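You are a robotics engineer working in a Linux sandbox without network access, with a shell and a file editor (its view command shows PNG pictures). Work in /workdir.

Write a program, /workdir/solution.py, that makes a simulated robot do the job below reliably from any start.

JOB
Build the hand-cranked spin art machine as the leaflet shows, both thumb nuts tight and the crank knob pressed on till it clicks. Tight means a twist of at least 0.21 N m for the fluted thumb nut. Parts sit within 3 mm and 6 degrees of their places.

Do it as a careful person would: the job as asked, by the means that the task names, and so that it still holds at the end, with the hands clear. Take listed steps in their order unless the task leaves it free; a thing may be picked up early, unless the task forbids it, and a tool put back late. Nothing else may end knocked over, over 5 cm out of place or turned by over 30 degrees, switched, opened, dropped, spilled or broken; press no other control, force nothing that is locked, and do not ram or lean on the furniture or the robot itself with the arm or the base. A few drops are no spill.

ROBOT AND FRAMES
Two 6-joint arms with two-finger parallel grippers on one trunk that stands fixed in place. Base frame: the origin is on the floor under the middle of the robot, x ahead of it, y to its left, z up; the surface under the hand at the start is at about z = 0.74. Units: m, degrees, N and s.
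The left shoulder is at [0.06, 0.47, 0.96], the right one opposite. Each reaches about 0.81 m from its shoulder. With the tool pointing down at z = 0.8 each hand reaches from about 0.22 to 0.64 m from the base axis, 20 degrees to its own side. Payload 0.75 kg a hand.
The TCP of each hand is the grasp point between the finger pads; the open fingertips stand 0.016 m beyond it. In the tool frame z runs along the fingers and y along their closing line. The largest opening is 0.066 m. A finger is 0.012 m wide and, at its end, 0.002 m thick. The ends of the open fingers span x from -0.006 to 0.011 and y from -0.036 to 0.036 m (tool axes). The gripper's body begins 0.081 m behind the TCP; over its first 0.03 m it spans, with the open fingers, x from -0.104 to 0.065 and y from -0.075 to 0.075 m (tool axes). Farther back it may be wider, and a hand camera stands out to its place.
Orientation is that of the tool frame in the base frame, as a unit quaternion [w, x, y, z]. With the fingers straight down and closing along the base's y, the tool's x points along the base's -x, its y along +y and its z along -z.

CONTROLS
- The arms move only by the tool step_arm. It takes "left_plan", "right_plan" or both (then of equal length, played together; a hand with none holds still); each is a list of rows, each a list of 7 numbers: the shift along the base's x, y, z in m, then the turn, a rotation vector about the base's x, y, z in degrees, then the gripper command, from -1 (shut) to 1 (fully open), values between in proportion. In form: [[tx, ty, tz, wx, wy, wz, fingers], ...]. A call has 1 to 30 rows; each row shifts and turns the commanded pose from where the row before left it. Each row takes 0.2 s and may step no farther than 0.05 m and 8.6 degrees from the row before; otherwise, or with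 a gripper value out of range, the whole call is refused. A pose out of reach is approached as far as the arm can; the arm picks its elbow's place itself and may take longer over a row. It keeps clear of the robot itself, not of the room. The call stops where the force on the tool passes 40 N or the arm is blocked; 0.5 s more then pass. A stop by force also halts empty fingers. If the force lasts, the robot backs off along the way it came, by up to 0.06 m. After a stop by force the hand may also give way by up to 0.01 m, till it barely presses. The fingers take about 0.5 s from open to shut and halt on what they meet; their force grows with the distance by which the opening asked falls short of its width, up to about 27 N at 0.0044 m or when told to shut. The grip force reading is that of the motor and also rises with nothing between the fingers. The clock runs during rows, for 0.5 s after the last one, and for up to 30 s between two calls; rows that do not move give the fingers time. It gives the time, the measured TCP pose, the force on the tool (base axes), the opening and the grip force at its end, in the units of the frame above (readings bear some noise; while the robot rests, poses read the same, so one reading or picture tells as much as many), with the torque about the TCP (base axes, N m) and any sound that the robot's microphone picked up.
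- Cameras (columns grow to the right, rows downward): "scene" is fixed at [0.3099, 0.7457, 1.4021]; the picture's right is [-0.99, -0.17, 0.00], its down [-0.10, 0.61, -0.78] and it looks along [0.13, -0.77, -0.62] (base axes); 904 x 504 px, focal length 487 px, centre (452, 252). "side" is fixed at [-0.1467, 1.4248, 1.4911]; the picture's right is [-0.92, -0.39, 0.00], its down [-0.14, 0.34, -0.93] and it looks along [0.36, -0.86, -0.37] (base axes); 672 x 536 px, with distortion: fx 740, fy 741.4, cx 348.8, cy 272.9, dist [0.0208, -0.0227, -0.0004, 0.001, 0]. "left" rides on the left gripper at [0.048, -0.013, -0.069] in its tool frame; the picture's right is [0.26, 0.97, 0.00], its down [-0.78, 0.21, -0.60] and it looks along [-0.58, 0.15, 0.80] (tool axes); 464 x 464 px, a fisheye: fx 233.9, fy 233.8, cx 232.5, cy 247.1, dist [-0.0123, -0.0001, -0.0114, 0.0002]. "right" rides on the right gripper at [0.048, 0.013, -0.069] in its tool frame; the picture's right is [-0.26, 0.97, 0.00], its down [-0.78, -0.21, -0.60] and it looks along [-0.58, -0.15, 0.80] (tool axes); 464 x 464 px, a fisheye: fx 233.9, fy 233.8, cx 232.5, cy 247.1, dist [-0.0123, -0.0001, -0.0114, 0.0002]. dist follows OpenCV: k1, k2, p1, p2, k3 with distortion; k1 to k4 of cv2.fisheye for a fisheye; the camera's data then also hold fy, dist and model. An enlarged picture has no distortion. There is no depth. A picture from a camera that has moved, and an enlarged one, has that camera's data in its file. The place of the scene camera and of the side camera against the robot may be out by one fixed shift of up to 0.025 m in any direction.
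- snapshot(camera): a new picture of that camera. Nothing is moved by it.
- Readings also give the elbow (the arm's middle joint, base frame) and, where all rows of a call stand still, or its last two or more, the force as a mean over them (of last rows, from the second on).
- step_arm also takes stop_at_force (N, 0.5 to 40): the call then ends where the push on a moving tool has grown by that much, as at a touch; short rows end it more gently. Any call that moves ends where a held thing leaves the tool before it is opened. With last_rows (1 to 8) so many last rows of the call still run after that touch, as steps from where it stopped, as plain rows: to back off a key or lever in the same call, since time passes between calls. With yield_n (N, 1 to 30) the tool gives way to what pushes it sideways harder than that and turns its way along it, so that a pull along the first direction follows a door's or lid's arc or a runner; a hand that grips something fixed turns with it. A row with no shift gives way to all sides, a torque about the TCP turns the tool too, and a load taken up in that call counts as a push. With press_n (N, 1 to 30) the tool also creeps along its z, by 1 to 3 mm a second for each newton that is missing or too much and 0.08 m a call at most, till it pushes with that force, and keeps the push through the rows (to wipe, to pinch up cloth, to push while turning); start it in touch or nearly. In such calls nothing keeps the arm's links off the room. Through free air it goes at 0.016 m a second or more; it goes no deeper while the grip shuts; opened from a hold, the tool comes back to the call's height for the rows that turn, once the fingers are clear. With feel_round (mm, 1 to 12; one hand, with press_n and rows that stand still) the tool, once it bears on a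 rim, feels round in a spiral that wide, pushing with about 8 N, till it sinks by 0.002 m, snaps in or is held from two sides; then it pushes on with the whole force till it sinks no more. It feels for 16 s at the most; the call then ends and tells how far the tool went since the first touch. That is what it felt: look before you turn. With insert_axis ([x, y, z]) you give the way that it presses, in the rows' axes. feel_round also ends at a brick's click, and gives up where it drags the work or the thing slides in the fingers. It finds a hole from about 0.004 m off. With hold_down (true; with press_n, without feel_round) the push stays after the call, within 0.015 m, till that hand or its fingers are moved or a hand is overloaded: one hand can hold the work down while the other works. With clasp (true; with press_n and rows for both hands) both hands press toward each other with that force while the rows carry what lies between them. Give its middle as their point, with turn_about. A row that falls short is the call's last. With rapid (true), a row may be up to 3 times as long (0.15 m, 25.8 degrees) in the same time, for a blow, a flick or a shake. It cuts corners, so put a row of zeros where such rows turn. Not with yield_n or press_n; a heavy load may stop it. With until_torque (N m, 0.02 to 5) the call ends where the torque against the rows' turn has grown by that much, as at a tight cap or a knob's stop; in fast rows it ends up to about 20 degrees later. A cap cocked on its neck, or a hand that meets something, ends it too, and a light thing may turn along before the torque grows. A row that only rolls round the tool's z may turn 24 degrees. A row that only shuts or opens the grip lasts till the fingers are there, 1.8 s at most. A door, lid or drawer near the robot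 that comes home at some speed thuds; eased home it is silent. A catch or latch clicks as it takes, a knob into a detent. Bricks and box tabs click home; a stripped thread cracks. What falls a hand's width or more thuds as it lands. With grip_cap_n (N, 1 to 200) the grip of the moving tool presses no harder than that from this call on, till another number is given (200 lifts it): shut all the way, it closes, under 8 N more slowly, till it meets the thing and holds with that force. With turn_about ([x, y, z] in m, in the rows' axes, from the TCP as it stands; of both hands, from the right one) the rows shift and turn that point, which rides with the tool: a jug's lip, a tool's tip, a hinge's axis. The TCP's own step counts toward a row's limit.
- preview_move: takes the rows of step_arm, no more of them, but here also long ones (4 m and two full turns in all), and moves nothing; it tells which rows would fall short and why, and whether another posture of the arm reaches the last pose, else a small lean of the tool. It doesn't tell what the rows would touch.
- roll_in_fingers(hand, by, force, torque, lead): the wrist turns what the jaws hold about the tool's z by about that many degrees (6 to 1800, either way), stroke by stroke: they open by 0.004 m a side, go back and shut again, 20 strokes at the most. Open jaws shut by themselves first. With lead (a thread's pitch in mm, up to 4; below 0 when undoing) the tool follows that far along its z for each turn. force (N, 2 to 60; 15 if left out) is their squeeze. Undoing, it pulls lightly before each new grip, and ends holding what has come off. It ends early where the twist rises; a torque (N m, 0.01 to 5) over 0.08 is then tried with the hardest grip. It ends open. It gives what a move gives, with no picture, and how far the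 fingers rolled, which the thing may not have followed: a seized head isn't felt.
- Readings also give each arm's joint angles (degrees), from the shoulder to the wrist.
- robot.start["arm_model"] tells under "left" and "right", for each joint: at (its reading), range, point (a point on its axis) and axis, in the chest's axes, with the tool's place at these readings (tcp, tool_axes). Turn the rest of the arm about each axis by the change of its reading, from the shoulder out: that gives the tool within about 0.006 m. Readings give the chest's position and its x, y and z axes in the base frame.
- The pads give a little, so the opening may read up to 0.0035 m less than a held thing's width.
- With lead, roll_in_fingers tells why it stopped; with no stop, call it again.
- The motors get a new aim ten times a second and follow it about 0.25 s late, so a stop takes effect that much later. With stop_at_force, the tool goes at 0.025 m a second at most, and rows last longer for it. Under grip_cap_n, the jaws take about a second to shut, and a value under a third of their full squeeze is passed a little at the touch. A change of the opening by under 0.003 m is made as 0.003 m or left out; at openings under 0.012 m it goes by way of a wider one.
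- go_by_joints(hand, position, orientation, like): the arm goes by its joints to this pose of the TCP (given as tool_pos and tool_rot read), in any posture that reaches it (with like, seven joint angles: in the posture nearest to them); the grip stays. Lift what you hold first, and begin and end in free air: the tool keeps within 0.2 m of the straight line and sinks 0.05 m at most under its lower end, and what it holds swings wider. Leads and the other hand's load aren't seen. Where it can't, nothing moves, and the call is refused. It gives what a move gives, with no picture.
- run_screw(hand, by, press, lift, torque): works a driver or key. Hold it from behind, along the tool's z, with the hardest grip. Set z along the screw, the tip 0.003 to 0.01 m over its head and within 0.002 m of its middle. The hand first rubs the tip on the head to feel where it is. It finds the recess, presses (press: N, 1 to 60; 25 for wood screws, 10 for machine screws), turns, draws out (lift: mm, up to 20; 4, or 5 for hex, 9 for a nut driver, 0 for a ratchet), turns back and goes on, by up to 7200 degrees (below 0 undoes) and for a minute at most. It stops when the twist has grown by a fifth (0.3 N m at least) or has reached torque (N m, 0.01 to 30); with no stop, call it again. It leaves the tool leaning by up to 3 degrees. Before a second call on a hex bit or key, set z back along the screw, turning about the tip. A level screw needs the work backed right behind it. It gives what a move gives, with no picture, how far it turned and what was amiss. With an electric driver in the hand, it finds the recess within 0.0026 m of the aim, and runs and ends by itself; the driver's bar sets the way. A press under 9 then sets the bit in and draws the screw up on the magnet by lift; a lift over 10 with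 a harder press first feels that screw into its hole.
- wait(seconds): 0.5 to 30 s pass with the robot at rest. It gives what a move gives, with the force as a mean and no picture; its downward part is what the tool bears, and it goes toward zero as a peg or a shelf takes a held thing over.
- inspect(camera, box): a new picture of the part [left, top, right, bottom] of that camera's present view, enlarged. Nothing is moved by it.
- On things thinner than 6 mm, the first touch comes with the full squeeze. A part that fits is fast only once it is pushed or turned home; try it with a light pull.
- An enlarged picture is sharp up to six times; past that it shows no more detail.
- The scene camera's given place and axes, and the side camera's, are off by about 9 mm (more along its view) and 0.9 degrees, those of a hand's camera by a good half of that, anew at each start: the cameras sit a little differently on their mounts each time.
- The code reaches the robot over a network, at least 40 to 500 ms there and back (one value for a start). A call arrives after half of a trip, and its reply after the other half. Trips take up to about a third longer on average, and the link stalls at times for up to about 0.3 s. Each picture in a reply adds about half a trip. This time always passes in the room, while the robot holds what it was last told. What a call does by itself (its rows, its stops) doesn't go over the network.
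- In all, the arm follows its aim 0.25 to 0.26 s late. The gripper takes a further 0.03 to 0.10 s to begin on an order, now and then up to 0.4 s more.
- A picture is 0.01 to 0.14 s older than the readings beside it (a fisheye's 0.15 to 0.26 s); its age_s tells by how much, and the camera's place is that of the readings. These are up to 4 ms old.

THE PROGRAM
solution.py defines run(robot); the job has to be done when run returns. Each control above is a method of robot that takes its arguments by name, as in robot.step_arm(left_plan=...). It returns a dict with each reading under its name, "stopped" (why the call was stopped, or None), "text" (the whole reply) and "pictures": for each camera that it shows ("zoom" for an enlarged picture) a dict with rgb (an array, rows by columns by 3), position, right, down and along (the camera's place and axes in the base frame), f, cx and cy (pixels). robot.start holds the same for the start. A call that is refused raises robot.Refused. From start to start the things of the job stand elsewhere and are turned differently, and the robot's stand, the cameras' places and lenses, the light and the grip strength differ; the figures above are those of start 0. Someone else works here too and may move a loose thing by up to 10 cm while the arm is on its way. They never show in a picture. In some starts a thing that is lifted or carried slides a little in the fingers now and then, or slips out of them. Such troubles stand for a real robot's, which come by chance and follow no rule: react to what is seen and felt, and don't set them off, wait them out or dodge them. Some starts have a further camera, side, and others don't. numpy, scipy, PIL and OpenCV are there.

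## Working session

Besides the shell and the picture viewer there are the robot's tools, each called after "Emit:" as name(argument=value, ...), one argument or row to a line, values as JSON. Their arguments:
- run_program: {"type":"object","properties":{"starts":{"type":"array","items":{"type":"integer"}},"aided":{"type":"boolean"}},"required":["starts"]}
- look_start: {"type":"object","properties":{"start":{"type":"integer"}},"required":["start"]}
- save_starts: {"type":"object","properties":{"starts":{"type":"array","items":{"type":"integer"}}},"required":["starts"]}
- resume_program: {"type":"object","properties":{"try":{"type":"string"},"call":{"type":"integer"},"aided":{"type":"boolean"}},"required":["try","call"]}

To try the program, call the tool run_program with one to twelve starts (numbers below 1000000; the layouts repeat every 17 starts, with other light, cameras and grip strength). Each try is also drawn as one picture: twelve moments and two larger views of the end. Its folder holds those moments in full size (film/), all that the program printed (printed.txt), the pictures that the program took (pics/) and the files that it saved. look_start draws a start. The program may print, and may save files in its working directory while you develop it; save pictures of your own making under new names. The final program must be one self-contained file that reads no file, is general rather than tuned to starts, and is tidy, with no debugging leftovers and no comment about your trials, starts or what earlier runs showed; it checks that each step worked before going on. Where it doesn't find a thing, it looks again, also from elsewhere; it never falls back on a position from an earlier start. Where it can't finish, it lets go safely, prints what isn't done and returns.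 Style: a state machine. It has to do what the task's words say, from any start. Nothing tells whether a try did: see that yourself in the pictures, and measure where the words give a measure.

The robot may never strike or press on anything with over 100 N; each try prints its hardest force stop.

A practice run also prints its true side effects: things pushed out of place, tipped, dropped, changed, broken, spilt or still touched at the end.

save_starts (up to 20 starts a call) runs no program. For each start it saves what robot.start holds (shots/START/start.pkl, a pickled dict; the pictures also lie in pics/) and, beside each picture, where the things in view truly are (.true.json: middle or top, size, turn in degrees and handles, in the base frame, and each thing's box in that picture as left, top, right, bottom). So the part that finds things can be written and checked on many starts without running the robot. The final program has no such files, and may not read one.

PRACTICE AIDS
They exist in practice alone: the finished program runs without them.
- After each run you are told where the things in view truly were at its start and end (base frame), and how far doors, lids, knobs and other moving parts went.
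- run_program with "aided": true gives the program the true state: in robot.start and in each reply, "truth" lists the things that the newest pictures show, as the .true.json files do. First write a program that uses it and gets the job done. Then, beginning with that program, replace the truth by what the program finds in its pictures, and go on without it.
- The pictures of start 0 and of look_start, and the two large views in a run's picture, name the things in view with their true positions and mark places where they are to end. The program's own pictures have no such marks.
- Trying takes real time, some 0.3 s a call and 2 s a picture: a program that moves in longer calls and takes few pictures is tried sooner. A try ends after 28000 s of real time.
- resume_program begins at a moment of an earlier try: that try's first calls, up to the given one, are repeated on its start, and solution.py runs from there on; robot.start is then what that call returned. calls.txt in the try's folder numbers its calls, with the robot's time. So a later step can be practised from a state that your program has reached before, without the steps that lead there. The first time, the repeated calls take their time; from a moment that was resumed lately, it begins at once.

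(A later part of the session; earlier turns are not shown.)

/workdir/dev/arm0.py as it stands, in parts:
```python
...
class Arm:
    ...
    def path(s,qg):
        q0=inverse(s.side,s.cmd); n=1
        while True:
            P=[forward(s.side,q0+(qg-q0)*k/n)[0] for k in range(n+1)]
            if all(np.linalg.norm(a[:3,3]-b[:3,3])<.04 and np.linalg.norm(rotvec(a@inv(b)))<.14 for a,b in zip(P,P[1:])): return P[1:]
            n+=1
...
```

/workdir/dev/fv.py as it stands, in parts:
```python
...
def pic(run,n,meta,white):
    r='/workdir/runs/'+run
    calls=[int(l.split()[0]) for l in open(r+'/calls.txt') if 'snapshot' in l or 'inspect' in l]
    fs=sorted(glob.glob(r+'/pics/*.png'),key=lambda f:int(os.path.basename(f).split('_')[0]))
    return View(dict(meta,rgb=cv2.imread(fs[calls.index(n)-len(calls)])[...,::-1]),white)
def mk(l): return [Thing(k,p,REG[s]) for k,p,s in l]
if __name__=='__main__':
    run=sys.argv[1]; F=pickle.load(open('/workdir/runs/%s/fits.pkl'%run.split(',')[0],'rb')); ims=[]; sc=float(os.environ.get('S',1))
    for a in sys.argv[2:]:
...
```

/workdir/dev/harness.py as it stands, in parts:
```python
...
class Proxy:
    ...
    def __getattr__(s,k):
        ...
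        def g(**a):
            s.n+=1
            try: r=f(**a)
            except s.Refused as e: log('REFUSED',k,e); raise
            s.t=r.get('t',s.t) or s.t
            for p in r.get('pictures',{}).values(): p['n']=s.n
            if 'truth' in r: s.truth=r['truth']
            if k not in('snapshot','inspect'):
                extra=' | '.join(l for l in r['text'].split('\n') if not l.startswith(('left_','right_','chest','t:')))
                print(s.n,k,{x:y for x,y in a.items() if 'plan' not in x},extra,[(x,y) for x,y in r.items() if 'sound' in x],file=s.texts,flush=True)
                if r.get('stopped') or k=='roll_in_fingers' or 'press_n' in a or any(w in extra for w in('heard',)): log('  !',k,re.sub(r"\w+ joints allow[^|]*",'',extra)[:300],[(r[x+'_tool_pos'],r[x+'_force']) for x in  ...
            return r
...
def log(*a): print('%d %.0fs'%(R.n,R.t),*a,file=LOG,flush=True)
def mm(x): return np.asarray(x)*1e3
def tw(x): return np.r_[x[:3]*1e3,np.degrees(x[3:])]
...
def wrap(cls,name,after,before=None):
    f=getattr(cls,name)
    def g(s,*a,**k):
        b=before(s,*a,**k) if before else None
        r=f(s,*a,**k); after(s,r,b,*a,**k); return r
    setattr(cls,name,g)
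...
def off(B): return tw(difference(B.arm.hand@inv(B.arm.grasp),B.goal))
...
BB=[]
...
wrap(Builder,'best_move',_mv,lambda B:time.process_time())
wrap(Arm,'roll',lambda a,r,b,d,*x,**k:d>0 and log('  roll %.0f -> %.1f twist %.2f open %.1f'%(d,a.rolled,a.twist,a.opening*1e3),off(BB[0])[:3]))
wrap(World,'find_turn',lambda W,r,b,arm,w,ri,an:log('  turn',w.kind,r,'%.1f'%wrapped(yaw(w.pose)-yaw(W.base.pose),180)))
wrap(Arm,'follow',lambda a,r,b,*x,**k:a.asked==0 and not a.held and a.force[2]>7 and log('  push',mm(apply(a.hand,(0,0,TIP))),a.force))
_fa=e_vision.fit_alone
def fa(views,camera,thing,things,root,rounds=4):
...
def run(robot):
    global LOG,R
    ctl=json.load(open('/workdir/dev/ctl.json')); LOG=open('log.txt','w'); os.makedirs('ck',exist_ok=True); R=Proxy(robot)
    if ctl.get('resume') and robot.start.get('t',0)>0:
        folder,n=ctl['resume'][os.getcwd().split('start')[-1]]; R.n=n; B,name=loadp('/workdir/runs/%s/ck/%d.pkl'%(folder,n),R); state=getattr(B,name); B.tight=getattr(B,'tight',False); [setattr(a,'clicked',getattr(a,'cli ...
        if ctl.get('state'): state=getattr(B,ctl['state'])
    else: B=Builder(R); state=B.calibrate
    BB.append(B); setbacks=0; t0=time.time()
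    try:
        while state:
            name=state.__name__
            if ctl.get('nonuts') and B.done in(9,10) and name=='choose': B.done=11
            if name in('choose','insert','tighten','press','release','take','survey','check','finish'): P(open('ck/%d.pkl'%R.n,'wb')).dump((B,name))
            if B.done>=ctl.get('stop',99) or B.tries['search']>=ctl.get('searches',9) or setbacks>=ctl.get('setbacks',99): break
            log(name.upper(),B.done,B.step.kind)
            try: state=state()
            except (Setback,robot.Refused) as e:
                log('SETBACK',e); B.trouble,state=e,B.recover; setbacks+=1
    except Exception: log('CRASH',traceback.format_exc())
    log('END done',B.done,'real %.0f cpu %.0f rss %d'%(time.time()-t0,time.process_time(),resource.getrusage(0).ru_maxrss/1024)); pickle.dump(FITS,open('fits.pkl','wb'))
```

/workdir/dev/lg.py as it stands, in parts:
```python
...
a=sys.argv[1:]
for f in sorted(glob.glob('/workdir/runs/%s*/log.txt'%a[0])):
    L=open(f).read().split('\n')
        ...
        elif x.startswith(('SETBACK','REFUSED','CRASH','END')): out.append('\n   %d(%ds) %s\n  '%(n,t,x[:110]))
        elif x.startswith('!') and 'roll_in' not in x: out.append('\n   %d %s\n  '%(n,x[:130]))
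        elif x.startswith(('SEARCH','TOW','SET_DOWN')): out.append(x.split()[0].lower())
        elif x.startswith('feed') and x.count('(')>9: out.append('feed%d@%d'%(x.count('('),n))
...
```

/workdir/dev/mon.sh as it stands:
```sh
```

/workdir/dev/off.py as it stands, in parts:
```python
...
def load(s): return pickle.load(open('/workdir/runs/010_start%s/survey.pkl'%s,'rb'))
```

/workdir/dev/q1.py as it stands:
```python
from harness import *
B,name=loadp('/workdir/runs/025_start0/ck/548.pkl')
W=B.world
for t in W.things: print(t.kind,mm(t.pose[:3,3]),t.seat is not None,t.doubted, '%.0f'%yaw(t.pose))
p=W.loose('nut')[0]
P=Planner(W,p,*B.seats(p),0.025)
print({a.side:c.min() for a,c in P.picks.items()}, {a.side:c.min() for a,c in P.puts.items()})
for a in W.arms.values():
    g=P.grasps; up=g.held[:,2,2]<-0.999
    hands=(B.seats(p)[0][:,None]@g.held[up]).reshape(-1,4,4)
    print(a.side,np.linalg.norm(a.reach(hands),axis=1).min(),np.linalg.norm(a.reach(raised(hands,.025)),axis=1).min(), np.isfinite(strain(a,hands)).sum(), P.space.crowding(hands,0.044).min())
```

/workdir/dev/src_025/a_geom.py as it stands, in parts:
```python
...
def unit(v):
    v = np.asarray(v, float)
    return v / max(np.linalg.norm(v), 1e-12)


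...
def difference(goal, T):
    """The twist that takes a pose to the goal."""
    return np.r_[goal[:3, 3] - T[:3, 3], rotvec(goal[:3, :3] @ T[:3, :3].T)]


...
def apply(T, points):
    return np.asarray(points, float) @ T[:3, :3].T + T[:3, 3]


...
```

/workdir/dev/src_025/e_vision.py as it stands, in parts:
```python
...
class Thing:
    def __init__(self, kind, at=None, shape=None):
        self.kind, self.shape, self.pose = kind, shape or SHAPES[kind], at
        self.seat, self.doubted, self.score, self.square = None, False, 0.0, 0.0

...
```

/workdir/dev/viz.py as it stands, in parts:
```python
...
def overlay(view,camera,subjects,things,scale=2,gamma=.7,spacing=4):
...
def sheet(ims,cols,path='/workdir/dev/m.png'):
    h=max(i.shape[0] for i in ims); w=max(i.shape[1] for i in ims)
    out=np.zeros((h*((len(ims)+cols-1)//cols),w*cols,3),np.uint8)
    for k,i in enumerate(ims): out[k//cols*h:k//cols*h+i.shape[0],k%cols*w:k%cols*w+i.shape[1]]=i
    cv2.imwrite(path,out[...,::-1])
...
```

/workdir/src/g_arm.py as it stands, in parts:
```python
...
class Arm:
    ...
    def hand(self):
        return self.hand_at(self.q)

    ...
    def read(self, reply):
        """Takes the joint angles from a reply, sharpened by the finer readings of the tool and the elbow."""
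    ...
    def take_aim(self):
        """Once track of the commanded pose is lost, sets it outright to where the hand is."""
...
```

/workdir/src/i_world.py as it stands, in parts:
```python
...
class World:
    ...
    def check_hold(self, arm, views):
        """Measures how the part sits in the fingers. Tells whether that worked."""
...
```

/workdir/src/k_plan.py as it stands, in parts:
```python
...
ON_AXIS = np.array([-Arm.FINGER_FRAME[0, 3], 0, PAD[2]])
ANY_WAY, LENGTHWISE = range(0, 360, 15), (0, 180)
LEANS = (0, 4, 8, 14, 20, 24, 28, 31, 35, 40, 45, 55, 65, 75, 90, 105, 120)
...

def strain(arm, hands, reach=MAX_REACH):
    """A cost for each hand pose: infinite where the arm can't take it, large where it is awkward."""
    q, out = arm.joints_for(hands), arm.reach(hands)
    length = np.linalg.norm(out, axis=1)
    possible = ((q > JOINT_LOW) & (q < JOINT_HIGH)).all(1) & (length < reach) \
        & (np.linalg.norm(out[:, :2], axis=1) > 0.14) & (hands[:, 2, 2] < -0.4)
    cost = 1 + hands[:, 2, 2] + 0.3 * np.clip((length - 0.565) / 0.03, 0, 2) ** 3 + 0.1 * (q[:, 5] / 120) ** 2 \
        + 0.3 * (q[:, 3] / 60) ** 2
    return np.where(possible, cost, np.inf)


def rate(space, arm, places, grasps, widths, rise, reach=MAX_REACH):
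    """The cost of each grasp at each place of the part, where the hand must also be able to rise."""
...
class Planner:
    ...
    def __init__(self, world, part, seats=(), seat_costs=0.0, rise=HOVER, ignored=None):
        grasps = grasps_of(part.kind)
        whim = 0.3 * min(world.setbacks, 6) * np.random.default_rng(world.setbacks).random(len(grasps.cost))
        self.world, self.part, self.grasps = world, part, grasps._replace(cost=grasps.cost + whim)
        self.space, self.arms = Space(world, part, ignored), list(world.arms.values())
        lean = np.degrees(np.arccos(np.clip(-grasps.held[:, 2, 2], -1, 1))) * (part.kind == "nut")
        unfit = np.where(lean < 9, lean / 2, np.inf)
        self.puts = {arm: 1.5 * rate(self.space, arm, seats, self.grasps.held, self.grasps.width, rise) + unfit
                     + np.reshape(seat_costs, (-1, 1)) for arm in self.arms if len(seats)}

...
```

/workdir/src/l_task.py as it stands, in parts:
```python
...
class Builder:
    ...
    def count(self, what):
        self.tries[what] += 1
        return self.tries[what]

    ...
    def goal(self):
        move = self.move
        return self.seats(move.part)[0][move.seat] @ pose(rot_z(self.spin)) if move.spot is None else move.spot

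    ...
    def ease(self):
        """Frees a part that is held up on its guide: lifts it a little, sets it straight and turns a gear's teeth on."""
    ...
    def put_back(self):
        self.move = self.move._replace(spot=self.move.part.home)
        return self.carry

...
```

```bash
cd /workdir; python3 - <<'E'
def sub(f,a,b):
    s=open(f).read(); assert s.count(a)==1,(f,a,s.count(a)); open(f,'w').write(s.replace(a,b))
sub('src/e_vision.py','self.seat, self.doubted, self.score, self.square = None, False, 0.0, 0.0','self.seat, self.home, self.doubted, self.score, self.square = None, None, False, 0.0, 0.0')
sub('src/l_task.py','''        self.move = self.move._replace(spot=self.move.part.home)
''','''        if self.move.part.home is not None:
            self.move = self.move._replace(spot=self.move.part.home)
''')
E
cat > dev/rh.py <<'E'
"""rh.py RUN n... | RUNGLOB kind : redo hold checks"""
from fv import *
import harness,types
harness.log=lambda *a:None; harness.snap=lambda *a:None
ims=[]
for r in sorted(glob.glob('/workdir/runs/%s*'%sys.argv[1])):
  run=os.path.basename(r); F=pickle.load(open(r+'/fits.pkl','rb'))
  for f in F:
    if f['tag']=='hold' and (f['sub'][0][0] in sys.argv[2:] or str(f['n']) in sys.argv[2:]):
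        t=mk(f['sub'])[0]; th=mk(f['things']); hand=[x for x in th if x.kind=='palm'][0].pose
        arm=types.SimpleNamespace(hand=hand,held=t,camera=f['camera'],grasp=inv(t.pose)@hand,opening=0); b=arm.grasp
        W=World.__new__(World); W.scene=lambda a:th+[t]; V=[pic(run,*v) for v in f['views']]; t0=time.time()
        ok=W.check_hold(arm,V); t.pose=hand@inv(arm.grasp)
        print(run,f['n'],ok,'%.0f'%(t.score*100),tw(difference(inv(arm.grasp),inv(b))),'%.1fs'%(time.time()-t0))
        ims.append(cv2.putText(overlay(V[-1],f['camera'],[t],th+[t],scale=.6,gamma=.6,spacing=6),run[4:]+' %d'%f['n'],(4,16),0,.55,(255,0,0),1))
sheet(ims[:20],5)
E
cd dev; python3 rh.py 025 knob
```

```text
025_start10 711 True 98 [-0.03  0.02  0.08  0.01  0.03  0.01] 0.1s
025_start10 715 True 98 [-0.03  0.    0.07  0.    0.03  0.  ] 0.1s
025_start12 1036 True 96 [ 0.06  0.02 -0.1  -0.04 -0.22 -0.15] 0.1s
025_start12 1041 True 84 [ 0.06  0.03 -0.09 -0.06 -0.1  -0.21] 0.1s
025_start4 1057 True 98 [ 1.34  1.83  1.11 -1.25  3.49 -4.44] 0.2s
025_start4 1062 True 87 [-0.09 -0.01  0.14  0.26 -0.58  0.59] 0.1s
025_start4 1089 True 95 [-0.16 -0.09  0.34  0.36 -0.5  -0.12] 0.1s
025_start4 1093 True 86 [-0.18 -0.07  0.33  0.39 -0.62 -0.13] 0.1s
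025_start6 1149 True 96 [-0.01 -0.01 -0.07  0.03 -0.29 -0.09] 0.1s
025_start6 1153 True 95 [ 0.14 -0.03 -0.28  0.06  0.4  -0.18] 0.1s
025_start6 1179 True 99 [-0.13 -0.07  0.51  0.22  0.79  0.01] 0.1s
025_start6 1183 True 91 [-0.12 -0.06  0.55  0.04  1.23  0.  ] 0.1s
025_start7 1022 True 98 [-0.21 -0.07  0.59 -0.04  1.3   0.18] 0.1s
025_start7 1026 True 97 [-0.02 -0.    0.18  0.01  0.61 -0.04] 0.1s
025_start7 1059 True 99 [ 5.58 -0.47  1.54  0.2  -0.4   0.1 ] 0.5s
025_start7 1063 True 97 [ 6.64 -0.33  2.72  0.    2.68 -0.15] 1.2s
025_start8 704 True 93 [ 0.06 -0.02 -0.11 -0.01 -0.18  0.08] 0.1s
025_start8 708 True 94 [ 0.05 -0.03 -0.12 -0.   -0.3   0.08] 0.1s
025_start8 1068 True 97 [ 0.17  0.04  0.09 -0.    1.64 -0.31] 0.1s
025_start8 1072 True 94 [-0.09  0.04  0.19  0.    0.44 -0.03] 0.1s
025_start8 1103 True 100 [ 0.17  0.02 -0.22 -0.05 -0.04 -0.12] 0.1s
025_start8 1107 True 88 [ 0.17  0.02 -0.21 -0.08  0.01 -0.19] 0.2s
```

View /workdir/dev/m.png

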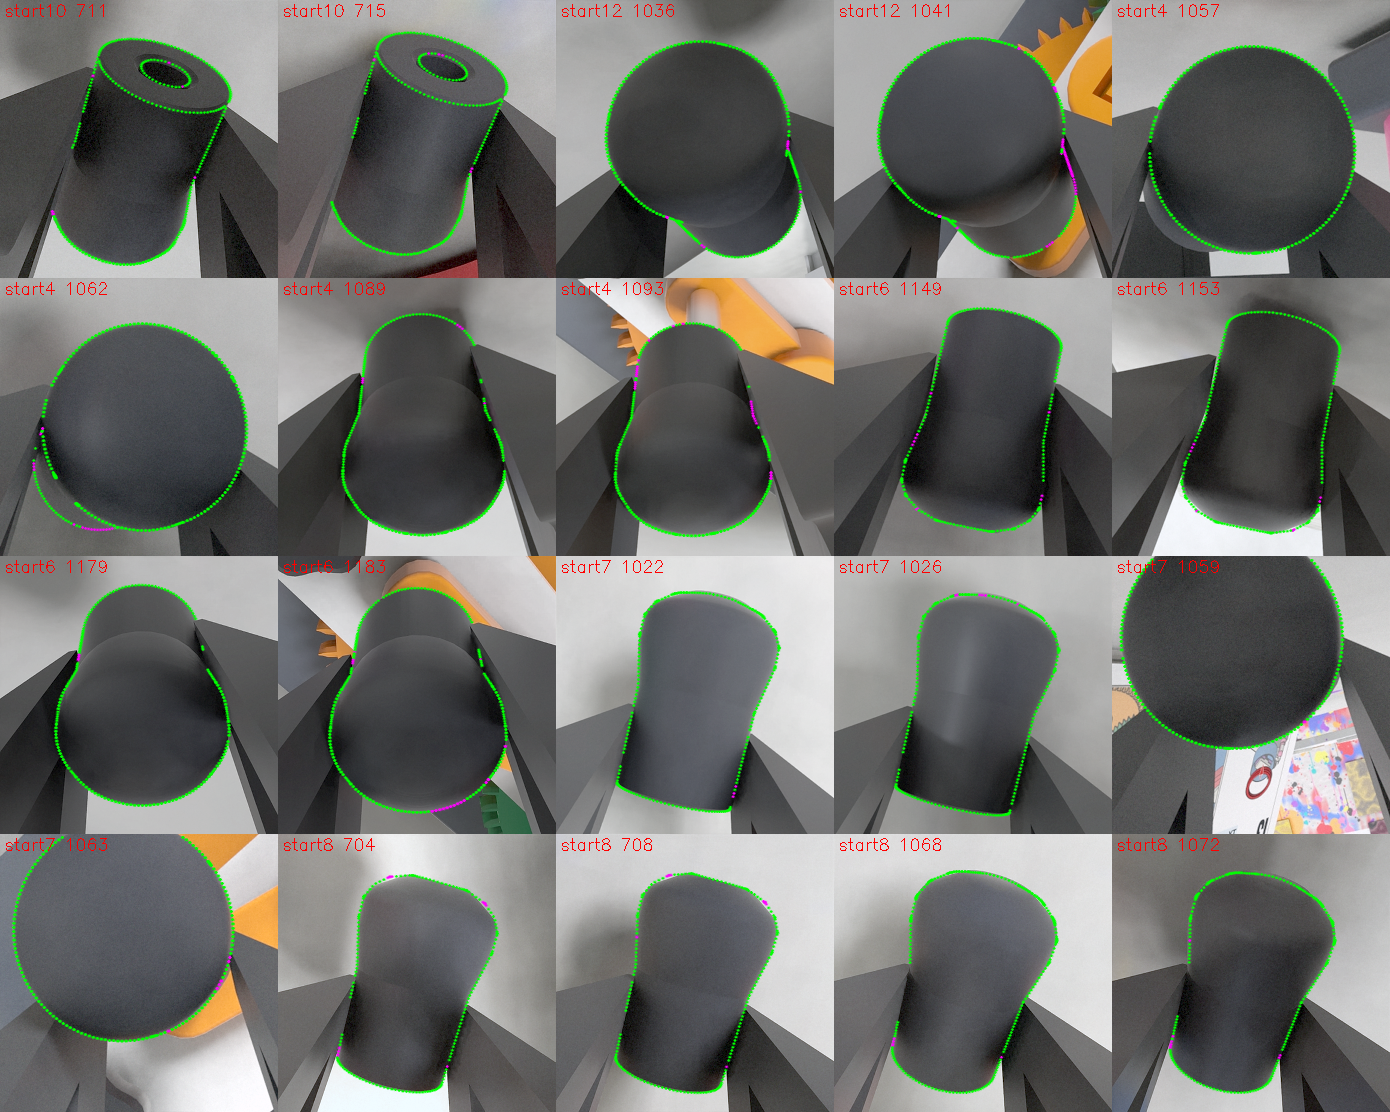

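```bash
cd /workdir; python3 - <<'E'
def sub(f,a,b):
    s=open(f).read(); assert s.count(a)==1,(f,a,s.count(a)); open(f,'w').write(s.replace(a,b))
sub('src/k_plan.py','''        lean = np.degrees(np.arccos(np.clip(-grasps.held[:, 2, 2], -1, 1))) * (part.kind == "nut")
        unfit = np.where(lean < 9, lean / 2, np.inf)
        self.puts = {arm: 1.5 * rate(self.space, arm, seats, self.grasps.held, self.grasps.width, rise) + unfit
''','''        self.puts = {arm: 1.5 * rate(self.space, arm, seats, grasps.held, grasps.width, rise) + unfit(part.kind, grasps)
''')
sub('src/k_plan.py','''def strain(arm''','''def unfit(kind, grasps):
    """What speaks against seating a part with each grasp: a nut turns best upright, and a knob seen end on hides its mouth."""
    lean = np.degrees(np.arccos(np.clip(-grasps.held[:, 2, 2], -1, 1)))
    if kind == "nut":
        return np.where(lean < 9, lean / 2, np.inf)
    return 2.0 * (kind == "knob") * (grasps.held[:, 2, :3] @ LINE_OF_SIGHT < -0.94)


def strain(arm''')
sub('src/k_plan.py','''ANY_WAY, LENGTHWISE =''','''LINE_OF_SIGHT = unit([-0.048, 0, 0.081])
ANY_WAY, LENGTHWISE =''')
h='dev/harness.py'
sub(h,"if r.get('stopped') or k==","if r.get('stopped') or 'out of reach' in extra or k==")
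sub(h,"_fa=e_vision","wrap(Builder,'twist_home',lambda B,r,b:log('  twisted',r,'%.2f'%B.arm.twist))\nwrap(Arm,'take_aim',lambda a,r,b:b and log('  aim',a.side),lambda a:a.astray)\nwrap(Builder,'ease',lambda B,r,b:log('  EASE',B.spin))\n_fa=e_vision")
sub(h,"a.rolled,a.twist,a.opening*1e3),off(BB[0])[:3])","a.rolled,a.twist,a.opening*1e3),mm(apply(a.hand,ON_AXIS)-BB[0].goal[:3,3]))")
sub(h,"except (Setback,robot.Refused) as e:","except (Setback,robot.Refused,np.linalg.LinAlgError) as e:")
l='dev/lg.py'
sub(l,"elif x.startswith('!') and 'roll_in' not in x: out.append","elif x.startswith('twisted'): out.append('tw'+x[7:].replace(' True ',''))\n        elif 'heard: snap' in x: out.append('snap')\n        elif x.startswith('!') and 'torque grew' not in x: out.append")
sub(l,"('SEARCH','TOW','SET_DOWN')): out.append(x.split()[0].lower())","('SEARCH','TOW','SET_DOWN','EASE','PUT_BACK','GIVE_UP')): out.append(x.split()[0].lower())")
E
echo '{"setbacks":9,"searches":4}' > dev/ctl.json; cat solution.py; cd dev; python3 q1.py 2>&1 | tail -4; cd ..; pkill -f mon.sh; rm -rf runs/01[0-9]*/pics runs/02[0-4]*/pics
```

```text
import sys; sys.path[:0]=['/workdir/dev']
from harness import run
  File "/workdir/src/k_plan.py", line 110, in __init__
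    whim = 0.3 * min(world.setbacks, 6) * np.random.default_rng(world.setbacks).random(len(grasps.cost))
                     ^^^^^^^^^^^^^^
AttributeError: 'World' object has no attribute 'setbacks'
```

```bash
cd /workdir/dev; sed -i 's/^W=B.world$/W=B.world; W.setbacks=0/' q1.py; python3 q1.py 2>&1 | tail -3
```

```text
{'right': np.float64(0.20356001660546622)} {'left': np.float64(2.794824737163065), 'right': np.float64(inf)}
left 0.6065126050553644 0.6097159255474418 0 0.0
right 0.706945026397569 0.7097602392966017 0 0.0
```

Emit:
run_program(
  starts=[17,18,37,22,26,28,13,14,15,16],
)

```text
start 17: the program ran to its end; ended at 1221 s after 999 calls; force stops 0; side effects: none; picture: runs/026_start17/film.png
truly, at the start (base frame, m): spin art base middle [0.499, -0.095, 0.777], turned -95.0 degrees; brass bush middle [0.304, -0.029, 0.744], turned -99.0 degrees; brass bush middle [0.347, 0.095, 0.744], turned -156.0 degrees; brass bush middle [0.321, -0.102, 0.744], turned -44.0 degrees; crank gear middle [0.696, -0.365, 0.767], turned -102.0 degrees; double gear middle [0.432, -0.588, 0.755], turned 72.0 degrees; spindle gear middle [0.662, -0.522, 0.775], turned 147.0 degrees; spacer pillar middle [0.287, 0.232, 0.76], turned 5.0 degrees; spacer pillar middle [0.362, -0.018, 0.76], turned -44.0 degrees; bridge bar middle [0.652, -0.085, 0.75], turned -88.0 degrees; spin paint bottle middle [0.371, -0.211, 0.784], turned -78.0 degrees; spin paint bottle middle [0.568, -0.453, 0.784], turned -5.0 degrees; splash bowl middle [0.404, 0.225, 0.766], turned -90.0 degrees; canvas cradle middle [0.451, -0.35, 0.752], turned -1.0 degrees; mini canvas middle [0.468, -0.45, 0.748], turned -168.0 degrees; guard ring middle [0.635, 0.327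, 0.748], turned -168.0 degrees
truly, at the end (base frame, m): spin art base middle [0.497, -0.095, 0.777], turned -95.0 degrees; brass bush middle [0.496, -0.106, 0.761], turned -88.0 degrees; brass bush middle [0.502, -0.039, 0.761], turned -174.0 degrees; brass bush middle [0.49, -0.179, 0.761], turned -65.0 degrees; crank gear middle [0.49, -0.179, 0.792], turned 174.0 degrees; double gear middle [0.496, -0.106, 0.78], turned 144.0 degrees; spindle gear middle [0.502, -0.039, 0.8], turned 175.0 degrees; spacer pillar middle [0.509, 0.063, 0.777], turned -78.0 degrees; spacer pillar middle [0.483, -0.252, 0.777], turned -86.0 degrees; bridge bar middle [0.498, -0.094, 0.808], turned -95.0 degrees; spin paint bottle middle [0.46, 0.066, 0.801], turned -97.0 degrees; spin paint bottle middle [0.559, 0.059, 0.801], turned 22.0 degrees; splash bowl middle [0.502, -0.038, 0.832], turned 43.0 degrees; canvas cradle middle [0.484, -0.4, 0.76], turned -3.0 degrees; mini canvas middle [0.467, -0.458, 0.748], turned -169.0 degrees; guard ring middle [0.635, 0.327, 0.748], turned -168.0 degrees

start 18: the program ran to its end; ended at 1668 s after 1315 calls; force stops 0; side effects: none; picture: runs/026_start18/film.png
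truly, at the start (base frame, m): spin art base middle [0.418, 0.028, 0.777], turned -92.0 degrees; brass bush middle [0.243, 0.215, 0.744], turned 22.0 degrees; brass bush middle [0.284, 0.185, 0.744], turned -76.0 degrees; brass bush middle [0.258, -0.032, 0.744], turned -64.0 degrees; crank gear middle [0.546, -0.265, 0.767], turned -89.0 degrees; double gear middle [0.368, -0.459, 0.755], turned 32.0 degrees; spindle gear middle [0.591, -0.405, 0.775], turned -146.0 degrees; spacer pillar middle [0.259, -0.15, 0.76], turned 1.0 degrees; spacer pillar middle [0.267, 0.095, 0.76], turned 73.0 degrees; bridge bar middle [0.584, 0.013, 0.75], turned -86.0 degrees; spin paint bottle middle [0.275, -0.241, 0.784], turned 12.0 degrees; spin paint bottle middle [0.451, -0.327, 0.784], turned 86.0 degrees; splash bowl middle [0.34, 0.352, 0.766], turned -168.0 degrees; canvas cradle middle [0.368, -0.261, 0.752], turned -6.0 degrees; mini canvas middle [0.293, -0.344, 0.748], turned -2.0 degrees; guard ring middle [0.624, 0.423, 0.748], turned -110.0 degrees
truly, at the end (base frame, m): spin art base middle [0.417, 0.029, 0.777], turned -92.0 degrees; brass bush middle [0.418, 0.085, 0.761], turned 138.0 degrees; brass bush middle [0.416, 0.017, 0.761], turned -62.0 degrees; brass bush middle [0.414, -0.056, 0.761], turned -172.0 degrees; crank gear middle [0.414, -0.056, 0.792], turned -90.0 degrees; double gear middle [0.416, 0.017, 0.78], turned 133.0 degrees; spindle gear middle [0.418, 0.085, 0.8], turned -91.0 degrees; spacer pillar middle [0.413, -0.129, 0.777], turned 1.0 degrees; spacer pillar middle [0.42, 0.187, 0.777], turned 56.0 degrees; bridge bar middle [0.417, 0.03, 0.808], turned -91.0 degrees; spin paint bottle middle [0.371, 0.189, 0.801], turned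 26.0 degrees; spin paint bottle middle [0.471, 0.186, 0.801], turned 114.0 degrees; splash bowl middle [0.418, 0.085, 0.832], turned 161.0 degrees; canvas cradle middle [0.418, 0.085, 0.835], turned 90.0 degrees; mini canvas middle [0.418, 0.086, 0.848], turned 89.0 degrees; guard ring middle [0.419, 0.085, 0.858], turned -170.0 degrees

start 37: the program ran to its end; ended at 1914 s after 1465 calls; force stops 0; side effects: none; picture: runs/026_start37/film.png
truly, at the start (base frame, m): spin art base middle [0.478, -0.022, 0.777], turned -92.0 degrees; brass bush middle [0.345, -0.036, 0.744], turned -119.0 degrees; brass bush middle [0.304, 0.088, 0.744], turned 154.0 degrees; brass bush middle [0.329, -0.243, 0.744], turned -37.0 degrees; crank gear middle [0.597, -0.309, 0.767], turned -88.0 degrees; double gear middle [0.671, -0.481, 0.755], turned -177.0 degrees; spindle gear middle [0.518, -0.548, 0.775], turned -31.0 degrees; spacer pillar middle [0.368, 0.112, 0.76], turned 36.0 degrees; spacer pillar middle [0.323, 0.205, 0.76], turned 38.0 degrees; bridge bar middle [0.606, -0.055, 0.75], turned -92.0 degrees; spin paint bottle middle [0.476, -0.395, 0.784], turned -179.0 degrees; spin paint bottle middle [0.351, -0.346, 0.784], turned -122.0 degrees; splash bowl middle [0.417, 0.355, 0.766], turned 175.0 degrees; canvas cradle middle [0.452, -0.308, 0.752], turned 2.0 degrees; mini canvas middle [0.357, -0.465, 0.748], turned 104.0 degrees; guard ring middle [0.683, 0.378, 0.748], turned -78.0 degrees
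truly, at the end (base frame, m): spin art base middle [0.478, -0.022, 0.777], turned -92.0 degrees; brass bush middle [0.475, -0.107, 0.761], turned -136.0 degrees; brass bush middle [0.478, -0.034, 0.761], turned 119.0 degrees; brass bush middle [0.479, 0.034, 0.761], turned 127.0 degrees; crank gear middle [0.475, -0.107, 0.792], turned -90.0 degrees; double gear middle [0.478, -0.034, 0.78], turned -122.0 degrees; spindle gear middle [0.48, 0.034, 0.8], turned -4.0 degrees; spacer pillar middle [0.482, 0.137, 0.777], turned 39.0 degrees; spacer pillar middle [0.473, -0.179, 0.777], turned 7.0 degrees; bridge bar middle [0.478, -0.022, 0.808], turned -92.0 degrees; spin paint bottle middle [0.433, 0.138, 0.801], turned -150.0 degrees; spin paint bottle middle [0.532, 0.135, 0.801], turned -95.0 degrees; splash bowl middle [0.48, 0.034, 0.832], turned 113.0 degrees; canvas cradle middle [0.48, 0.034, 0.835], turned -92.0 degrees; mini canvas middle [0.48, 0.033, 0.848], turned 87.0 degrees; guard ring middle [0.48, 0.034, 0.858], turned -125.0 degrees

start 22: the program ran to its end; ended at 1504 s after 1254 calls; force stops 0; side effects: none; picture: runs/026_start22/film.png
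truly, at the start (base frame, m): spin art base middle [0.474, -0.011, 0.777], turned -88.0 degrees; brass bush middle [0.355, 0.011, 0.744], turned 89.0 degrees; brass bush middle [0.392, 0.236, 0.744], turned -23.0 degrees; brass bush middle [0.348, -0.183, 0.744], turned -167.0 degrees; crank gear middle [0.618, -0.28, 0.767], turned -74.0 degrees; double gear middle [0.48, -0.498, 0.755], turned 85.0 degrees; spindle gear middle [0.376, -0.505, 0.775], turned -138.0 degrees; spacer pillar middle [0.288, -0.286, 0.76], turned 117.0 degrees; spacer pillar middle [0.309, 0.02, 0.76], turned -116.0 degrees; bridge bar middle [0.606, -0.009, 0.75], turned -90.0 degrees; spin paint bottle middle [0.602, -0.424, 0.784], turned 25.0 degrees; spin paint bottle middle [0.341, -0.275, 0.784], turned 103.0 degrees; splash bowl middle [0.407, 0.383, 0.766], turned -73.0 degrees; canvas cradle middle [0.468, -0.267, 0.752], turned 3.0 degrees; mini canvas middle [0.37, -0.362, 0.748], turned 11.0 degrees; guard ring middle [0.715, 0.391, 0.748], turned 94.0 degrees
truly, at the end (base frame, m): spin art base middle [0.474, -0.011, 0.777], turned -88.0 degrees; brass bush middle [0.474, -0.023, 0.761], turned -15.0 degrees; brass bush middle [0.472, 0.044, 0.761], turned -69.0 degrees; brass bush middle [0.476, -0.096, 0.761], turned -61.0 degrees; crank gear middle [0.476, -0.096, 0.792], turned 2.0 degrees; double gear middle [0.474, -0.023, 0.78], turned 142.0 degrees; spindle gear middle [0.472, 0.045, 0.8], turned -178.0 degrees; spacer pillar middle [0.469, 0.146, 0.777], turned 132.0 degrees; spacer pillar middle [0.479, -0.169, 0.777], turned -159.0 degrees; bridge bar middle [0.474, -0.011, 0.808], turned -88.0 degrees; spin paint bottle middle [0.42, 0.145, 0.801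], turned 41.0 degrees; spin paint bottle middle [0.519, 0.148, 0.801], turned 134.0 degrees; splash bowl middle [0.473, 0.045, 0.832], turned -117.0 degrees; canvas cradle middle [0.472, 0.045, 0.835], turned 92.0 degrees; mini canvas middle [0.471, 0.045, 0.848], turned 92.0 degrees; guard ring middle [0.473, 0.046, 0.858], turned 4.0 degrees

start 26: the program ran to its end; ended at 1406 s after 1151 calls; force stops 0; side effects: none; picture: runs/026_start26/film.png
truly, at the start (base frame, m): spin art base middle [0.391, -0.069, 0.777], turned -89.0 degrees; brass bush middle [0.273, -0.068, 0.744], turned -90.0 degrees; brass bush middle [0.254, 0.241, 0.744], turned 98.0 degrees; brass bush middle [0.197, 0.184, 0.744], turned -174.0 degrees; crank gear middle [0.541, -0.382, 0.767], turned 7.0 degrees; double gear middle [0.399, -0.445, 0.755], turned -90.0 degrees; spindle gear middle [0.523, -0.526, 0.775], turned -69.0 degrees; spacer pillar middle [0.263, 0.053, 0.76], turned -85.0 degrees; spacer pillar middle [0.263, -0.168, 0.76], turned 13.0 degrees; bridge bar middle [0.542, -0.055, 0.75], turned -84.0 degrees; spin paint bottle middle [0.381, -0.575, 0.784], turned 121.0 degrees; spin paint bottle middle [0.434, -0.335, 0.784], turned -171.0 degrees; splash bowl middle [0.3, 0.371, 0.766], turned 164.0 degrees; canvas cradle middle [0.336, -0.297, 0.752], turned 3.0 degrees; mini canvas middle [0.239, -0.451, 0.748], turned 115.0 degrees; guard ring middle [0.677, 0.311, 0.748], turned 3.0 degrees
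truly, at the end (base frame, m): spin art base middle [0.39, -0.068, 0.777], turned -89.0 degrees; brass bush middle [0.392, -0.153, 0.761], turned -44.0 degrees; brass bush middle [0.389, -0.012, 0.761], turned -155.0 degrees; brass bush middle [0.39, -0.08, 0.761], turned -56.0 degrees; crank gear middle [0.392, -0.153, 0.792], turned 3.0 degrees; double gear middle [0.39, -0.08, 0.78], turned -42.0 degrees; spindle gear middle [0.389, -0.012, 0.8], turned 4.0 degrees; spacer pillar middle [0.393, -0.226, 0.777], turned -81.0 degrees; spacer pillar middle [0.386, 0.09, 0.777], turned -137.0 degrees; bridge bar middle [0.39, -0.068, 0.808], turned -89.0 degrees; spin paint bottle middle [0.336, 0.089, 0.801], turned -162.0 degrees; spin paint bottle middle [0.436, 0.091, 0.801], turned -19.0 degrees; splash bowl middle [0.389, -0.012, 0.832], turned 74.0 degrees; canvas cradle middle [0.389, -0.012, 0.835], turned 91.0 degrees; mini canvas middle [0.389, -0.013, 0.848], turned 91.0 degrees; guard ring middle [0.389, -0.011, 0.858], turned -72.0 degrees

start 28: the program ran to its end; ended at 1932 s after 1246 calls; force stops 0; side effects: none; picture: runs/026_start28/film.png
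truly, at the start (base frame, m): spin art base middle [0.384, 0.05, 0.777], turned -90.0 degrees; brass bush middle [0.283, 0.197, 0.744], turned 15.0 degrees; brass bush middle [0.212, 0.079, 0.744], turned -7.0 degrees; brass bush middle [0.272, 0.075, 0.744], turned -125.0 degrees; crank gear middle [0.546, -0.234, 0.767], turned -84.0 degrees; double gear middle [0.397, -0.319, 0.755], turned -89.0 degrees; spindle gear middle [0.482, -0.413, 0.775], turned 108.0 degrees; spacer pillar middle [0.225, 0.022, 0.76], turned 27.0 degrees; spacer pillar middle [0.347, -0.228, 0.76], turned -146.0 degrees; bridge bar middle [0.543, 0.051, 0.75], turned -89.0 degrees; spin paint bottle middle [0.234, -0.479, 0.784], turned -9.0 degrees; spin paint bottle middle [0.563, -0.414, 0.784], turned 140.0 degrees; splash bowl middle [0.327, 0.381, 0.766], turned -87.0 degrees; canvas cradle middle [0.356, -0.505, 0.752], turned 21.0 degrees; mini canvas middle [0.275, -0.339, 0.748], turned 44.0 degrees; guard ring middle [0.558, 0.433, 0.748], turned 66.0 degrees
truly, at the end (base frame, m): spin art base middle [0.382, 0.05, 0.777], turned -90.0 degrees; brass bush middle [0.382, 0.038, 0.761], turned -11.0 degrees; brass bush middle [0.382, 0.106, 0.761], turned 131.0 degrees; brass bush middle [0.382, -0.035, 0.761], turned -96.0 degrees; crank gear middle [0.382, -0.035, 0.792], turned -89.0 degrees; double gear middle [0.382, 0.038, 0.78], turned -43.0 degrees; spindle gear middle [0.382, 0.107, 0.8], turned -176.0 degrees; spacer pillar middle [0.382, 0.209, 0.777], turned -177.0 degrees; spacer pillar middle [0.381, -0.108, 0.777], turned -139.0 degrees; bridge bar middle [0.381, 0.051, 0.808], turned -90.0 degrees; spin paint bottle middle [0.333, 0.208, 0.801],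 turned 6.0 degrees; spin paint bottle middle [0.432, 0.208, 0.801], turned -174.0 degrees; splash bowl middle [0.382, 0.107, 0.832], turned -116.0 degrees; canvas cradle middle [0.382, 0.106, 0.835], turned -90.0 degrees; mini canvas middle [0.383, 0.106, 0.848], turned -90.0 degrees; guard ring middle [0.381, 0.108, 0.858], turned 21.0 degrees

start 13: the program ran to its end; ended at 1660 s after 1212 calls; force stops 0; side effects: none; picture: runs/026_start13/film.png
truly, at the start (base frame, m): spin art base middle [0.434, 0.0, 0.777], turned -90.0 degrees; brass bush middle [0.254, -0.136, 0.744], turned -164.0 degrees; brass bush middle [0.272, 0.064, 0.744], turned 173.0 degrees; brass bush middle [0.332, 0.172, 0.744], turned -174.0 degrees; crank gear middle [0.565, -0.271, 0.767], turned -96.0 degrees; double gear middle [0.448, -0.494, 0.755], turned -178.0 degrees; spindle gear middle [0.624, -0.409, 0.775], turned 144.0 degrees; spacer pillar middle [0.283, -0.31, 0.76], turned -53.0 degrees; spacer pillar middle [0.281, -0.249, 0.76], turned -152.0 degrees; bridge bar middle [0.594, -0.014, 0.75], turned -85.0 degrees; spin paint bottle middle [0.318, -0.139, 0.784], turned -141.0 degrees; spin paint bottle middle [0.314, -0.447, 0.784], turned 166.0 degrees; splash bowl middle [0.341, 0.364, 0.766], turned -38.0 degrees; canvas cradle middle [0.403, -0.247, 0.752], turned 18.0 degrees; mini canvas middle [0.418, -0.387, 0.748], turned 169.0 degrees; guard ring middle [0.602, 0.424, 0.748], turned -154.0 degrees
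truly, at the end (base frame, m): spin art base middle [0.432, 0.0, 0.777], turned -90.0 degrees; brass bush middle [0.432, 0.056, 0.761], turned -150.0 degrees; brass bush middle [0.433, -0.084, 0.761], turned -171.0 degrees; brass bush middle [0.433, -0.012, 0.761], turned 171.0 degrees; crank gear middle [0.433, -0.084, 0.792], turned -88.0 degrees; double gear middle [0.432, -0.012, 0.78], turned -120.0 degrees; spindle gear middle [0.432, 0.057, 0.8], turned 180.0 degrees; spacer pillar middle [0.431, 0.159, 0.777], turned -40.0 degrees; spacer pillar middle [0.433, -0.158, 0.777], turned -152.0 degrees; bridge bar middle [0.433, 0.0, 0.808], turned -90.0 degrees; spin paint bottle middle [0.381, 0.158, 0.801], turned -111.0 degrees; spin paint bottle middle [0.481, 0.158, 0.801], turned -164.0 degrees; splash bowl middle [0.432, 0.056, 0.832], turned -68.0 degrees; canvas cradle middle [0.432, 0.056, 0.835], turned 90.0 degrees; mini canvas middle [0.432, 0.056, 0.848], turned 89.0 degrees; guard ring middle [0.433, 0.056, 0.858], turned 161.0 degrees

start 14: the program ran to its end; ended at 1544 s after 1115 calls; force stops 0; side effects: none; picture: runs/026_start14/film.png
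truly, at the start (base frame, m): spin art base middle [0.434, -0.112, 0.777], turned -92.0 degrees; brass bush middle [0.293, -0.153, 0.744], turned 168.0 degrees; brass bush middle [0.287, 0.159, 0.744], turned -110.0 degrees; brass bush middle [0.35, 0.139, 0.744], turned 94.0 degrees; crank gear middle [0.555, -0.431, 0.767], turned 176.0 degrees; double gear middle [0.443, -0.647, 0.755], turned -19.0 degrees; spindle gear middle [0.699, -0.443, 0.775], turned 24.0 degrees; spacer pillar middle [0.325, 0.069, 0.76], turned 137.0 degrees; spacer pillar middle [0.364, -0.455, 0.76], turned 56.0 degrees; bridge bar middle [0.572, -0.135, 0.75], turned -91.0 degrees; spin paint bottle middle [0.287, -0.605, 0.784], turned -47.0 degrees; spin paint bottle middle [0.549, -0.551, 0.784], turned -77.0 degrees; splash bowl middle [0.403, 0.3, 0.766], turned 30.0 degrees; canvas cradle middle [0.388, -0.353, 0.752], turned 0.0 degrees; mini canvas middle [0.292, -0.46, 0.748], turned 86.0 degrees; guard ring middle [0.677, 0.295, 0.748], turned 170.0 degrees
truly, at the end (base frame, m): spin art base middle [0.434, -0.112, 0.777], turned -92.0 degrees; brass bush middle [0.432, -0.197, 0.761], turned 152.0 degrees; brass bush middle [0.434, -0.124, 0.761], turned 85.0 degrees; brass bush middle [0.436, -0.057, 0.761], turned -149.0 degrees; crank gear middle [0.432, -0.197, 0.792], turned -180.0 degrees; double gear middle [0.434, -0.124, 0.78], turned 55.0 degrees; spindle gear middle [0.436, -0.056, 0.8], turned 84.0 degrees; spacer pillar middle [0.439, 0.045, 0.777], turned 151.0 degrees; spacer pillar middle [0.429, -0.27, 0.777], turned 85.0 degrees; bridge bar middle [0.433, -0.112, 0.808], turned -92.0 degrees; spin paint bottle middle [0.389, 0.046, 0.801],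 turned 43.0 degrees; spin paint bottle middle [0.489, 0.043, 0.801], turned -18.0 degrees; splash bowl middle [0.436, -0.057, 0.832], turned -106.0 degrees; canvas cradle middle [0.436, -0.056, 0.835], turned 88.0 degrees; mini canvas middle [0.436, -0.056, 0.848], turned 88.0 degrees; guard ring middle [0.435, -0.056, 0.858], turned 153.0 degrees

start 15: the program ran to its end; ended at 1555 s after 1251 calls; force stops 0; side effects: none; picture: runs/026_start15/film.png
truly, at the start (base frame, m): spin art base middle [0.42, -0.013, 0.777], turned -88.0 degrees; brass bush middle [0.301, 0.21, 0.744], turned 102.0 degrees; brass bush middle [0.239, 0.186, 0.744], turned -169.0 degrees; brass bush middle [0.275, -0.211, 0.744], turned -5.0 degrees; crank gear middle [0.566, -0.304, 0.767], turned -91.0 degrees; double gear middle [0.507, -0.51, 0.755], turned 68.0 degrees; spindle gear middle [0.634, -0.409, 0.775], turned 24.0 degrees; spacer pillar middle [0.28, -0.078, 0.76], turned 6.0 degrees; spacer pillar middle [0.244, 0.054, 0.76], turned -53.0 degrees; bridge bar middle [0.574, -0.002, 0.75], turned -87.0 degrees; spin paint bottle middle [0.388, -0.441, 0.784], turned 176.0 degrees; spin paint bottle middle [0.31, -0.443, 0.784], turned -1.0 degrees; splash bowl middle [0.354, 0.325, 0.766], turned -90.0 degrees; canvas cradle middle [0.415, -0.256, 0.752], turned 5.0 degrees; mini canvas middle [0.389, -0.338, 0.748], turned 7.0 degrees; guard ring middle [0.633, 0.395, 0.748], turned 15.0 degrees
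truly, at the end (base frame, m): spin art base middle [0.419, -0.012, 0.777], turned -88.0 degrees; brass bush middle [0.419, -0.024, 0.761], turned -1.0 degrees; brass bush middle [0.417, 0.044, 0.761], turned -46.0 degrees; brass bush middle [0.421, -0.096, 0.761], turned -3.0 degrees; crank gear middle [0.421, -0.097, 0.792], turned -90.0 degrees; double gear middle [0.419, -0.024, 0.78], turned 126.0 degrees; spindle gear middle [0.417, 0.044, 0.8], turned 93.0 degrees; spacer pillar middle [0.423, -0.17, 0.777], turned -23.0 degrees; spacer pillar middle [0.414, 0.146, 0.777], turned -97.0 degrees; bridge bar middle [0.419, -0.013, 0.808], turned -88.0 degrees; spin paint bottle middle [0.365, 0.145, 0.801], turned -168.0 degrees; spin paint bottle middle [0.463, 0.148, 0.801], turned 17.0 degrees; splash bowl middle [0.417, 0.044, 0.832], turned -104.0 degrees; canvas cradle middle [0.417, 0.044, 0.835], turned -87.0 degrees; mini canvas middle [0.417, 0.043, 0.848], turned -88.0 degrees; guard ring middle [0.418, 0.044, 0.858], turned -43.0 degrees

start 16: the program ran to its end; ended at 1711 s after 1379 calls; force stops 0; side effects: none; picture: runs/026_start16/film.png
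truly, at the start (base frame, m): spin art base middle [0.484, 0.05, 0.777], turned -90.0 degrees; brass bush middle [0.665, 0.083, 0.744], turned 71.0 degrees; brass bush middle [0.301, -0.147, 0.744], turned 26.0 degrees; brass bush middle [0.355, 0.041, 0.744], turned -59.0 degrees; crank gear middle [0.64, -0.237, 0.767], turned -4.0 degrees; double gear middle [0.489, -0.319, 0.755], turned -103.0 degrees; spindle gear middle [0.629, -0.386, 0.775], turned -162.0 degrees; spacer pillar middle [0.314, -0.02, 0.76], turned -2.0 degrees; spacer pillar middle [0.355, -0.088, 0.76], turned -27.0 degrees; bridge bar middle [0.604, 0.041, 0.75], turned -87.0 degrees; spin paint bottle middle [0.355, -0.21, 0.784], turned -8.0 degrees; spin paint bottle middle [0.321, -0.427, 0.784], turned -27.0 degrees; splash bowl middle [0.407, 0.407, 0.766], turned -95.0 degrees; canvas cradle middle [0.443, -0.18, 0.752], turned -1.0 degrees; mini canvas middle [0.476, -0.485, 0.748], turned 0.0 degrees; guard ring middle [0.636, 0.398, 0.748], turned -81.0 degrees
truly, at the end (base frame, m): spin art base middle [0.482, 0.05, 0.777], turned -90.0 degrees; brass bush middle [0.482, 0.106, 0.761], turned 123.0 degrees; brass bush middle [0.482, 0.038, 0.761], turned 76.0 degrees; brass bush middle [0.483, -0.035, 0.761], turned -118.0 degrees; crank gear middle [0.483, -0.036, 0.792], turned 7.0 degrees; double gear middle [0.482, 0.038, 0.78], turned -112.0 degrees; spindle gear middle [0.482, 0.105, 0.8], turned 180.0 degrees; spacer pillar middle [0.482, 0.208, 0.777], turned -74.0 degrees; spacer pillar middle [0.483, -0.108, 0.777], turned -42.0 degrees; bridge bar middle [0.482, 0.049, 0.808], turned -90.0 degrees; spin paint bottle middle [0.431, 0.207, 0.801], turned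 22.0 degrees; spin paint bottle middle [0.531, 0.208, 0.801], turned 3.0 degrees; splash bowl middle [0.482, 0.105, 0.832], turned -122.0 degrees; canvas cradle middle [0.482, 0.106, 0.835], turned 89.0 degrees; mini canvas middle [0.482, 0.106, 0.848], turned 90.0 degrees; guard ring middle [0.482, 0.105, 0.858], turned -126.0 degrees
```

```bash
cd /workdir; python3 dev/lg.py 026 | sed -E 's/\|([0-9]+)@[0-9]+ +(\|)/\2/g; s/\|([0-9]+)@[0-9]+ +(\|)/\2/g; s/\|([0-9]+)@[0-9]+ +(\|)/\2/g' | cut -c1-200
```

```text
026_start13 |0@67 feed11@107 |2@151 set_down feed21@234 |6@358 feed13@398 |7@403 set_down feed13@472 |9@532 tw0.37 |10@616 set_down tw0.44 |11@729 set_down set_down |14@892 set_down |17@1030 set_down 
   1212(1660s) END done 19 real 2610 cpu 142 rss 210
026_start14 |1@112 feed13@155 |2@160 feed16@205 |5@290 ease |6@346 feed15@390 |7@395 feed24@453 |9@510 tw0.34 |10@582 set_down tw0.38 |16@882 feed10@915 |17@921 set_down |18@997 set_down snap |19@1086
   1115(1544s) END done 19 real 2578 cpu 123 rss 212
026_start15 |1@115 feed13@153 feed21@174 |2@179 feed15@220 feed11@231 |6@361 feed17@409 |7@414 feed25@467 |9@527 tw0.42 |10@605 set_down tw0.37 |11@718 set_down set_down |12@821 set_down |14@934 set_d
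   1251(1554s) END done 19 real 2558 cpu 155 rss 210
026_start16 |0@69 feed11@105 feed22@127 |1@132 feed10@167 feed17@184 |4@271 ease |5@323 set_down |6@396 feed20@443 |7@448 
   456(524s) SETBACK the pillar is not where it was
   search feed19@544 |9@601 tw0.35 |10@684 tw0.32 |11@762 set_down set_down |12@861 set_down feed11@924 
   924(1129s) SETBACK the pink bottle does not go on
   |13@947 feed15@985 
   985(1197s) SETBACK the bowl does not go on
   ease |14@1017 
   1021(1237s) SETBACK the cradle can't be taken
   search 
   1027(1252s) SETBACK the cradle can't be taken
   search set_down |15@1096 set_down |17@1200 set_down |18@1274 set_down snap |19@1357 
   1379(1711s) END done 19 real 2888 cpu 175 rss 213
026_start17 |0@101 feed10@132 feed17@149 |6@374 feed16@417 |7@422 feed29@482 |8@487 tow ease ease |9@589 tw0.36 |10@666 set_down tw False 0.09 tw0.34 |11@797 set_down |13@901 feed14@937 
   937(1138s) SETBACK the bowl does not go on
   |14@955 
   978 ! step_arm | stopped in row 6 (right hand): the held thing left the tool; the commanded pose is now the measured one [([0.5087, -0
   978(1189s) SETBACK stopped in row 6 (right hand): the held thing left the tool; the commanded pose is now the measured on
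   search 
   984(1197s) SETBACK the cradle can't be taken
   search 
   989(1205s) SETBACK the cradle can't be taken
   search 
   994(1212s) SETBACK the cradle can't be taken
   search 
   999(1220s) END done 14 real 2198 cpu 102 rss 199
026_start18 |0@95 feed18@141 ease |1@165 feed14@204 feed12@216 |4@300 feed10@335 ease ease 
   372(457s) SETBACK the double gear does not go home
   ease |5@411 feed12@453 |6@458 feed18@506 |7@511 feed14@553 |9@607 tw0.36 |10@685 search tw0.45 |11@770 set_down |12@842 set_down |14@945 set_down |15@1018 search set_down |17@1126 set_down |18@1205
   1315(1668s) END done 19 real 2588 cpu 161 rss 198
026_start22 |0@72 feed16@110 feed19@129 |2@178 feed10@214 |4@268 feed11@311 |5@316 feed12@359 |6@364 feed24@413 |7@418 set_down feed28@504 |9@560 tw0.40 |10@636 set_down tw0.42 |11@745 set_down |12@81
   1254(1504s) END done 19 real 2397 cpu 134 rss 207
026_start26 |0@68 feed12@108 |1@113 feed12@156 |2@161 feed11@200 |5@283 feed13@321 ease |6@345 feed16@391 |7@396 feed36@466 |9@515 tw0.32 |10@593 set_down tw0.37 |11@699 set_down |12@765 feed15@802 |1
   1151(1406s) END done 19 real 2344 cpu 119 rss 198
026_start28 |0@64 feed15@103 feed28@131 |1@136 feed11@176 |4@263 feed10@302 ease |5@319 feed16@361 feed13@374 ease ease 
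   403(583s) SETBACK the spindle gear does not go home
   feed14@426 ease feed26@465 |6@470 feed19@516 |7@521 feed14@564 |8@569 ease |9@638 tw0.31 |10@719 tw0.39 |11@811 set_down set_down |12@919 set_down |18@1165 snap |19@1214 
   1246(1932s) END done 19 real 3128 cpu 137 rss 202
026_start37 |0@71 feed10@108 |4@231 feed12@270 ease |5@284 feed11@329 ease |6@346 set_down feed23@438 |7@443 search feed44@545 |8@550 tow ease |9@632 tw0.40 |10@716 set_down search search search set_d
   1465(1914s) END done 19 real 2975 cpu 212 rss 212
```

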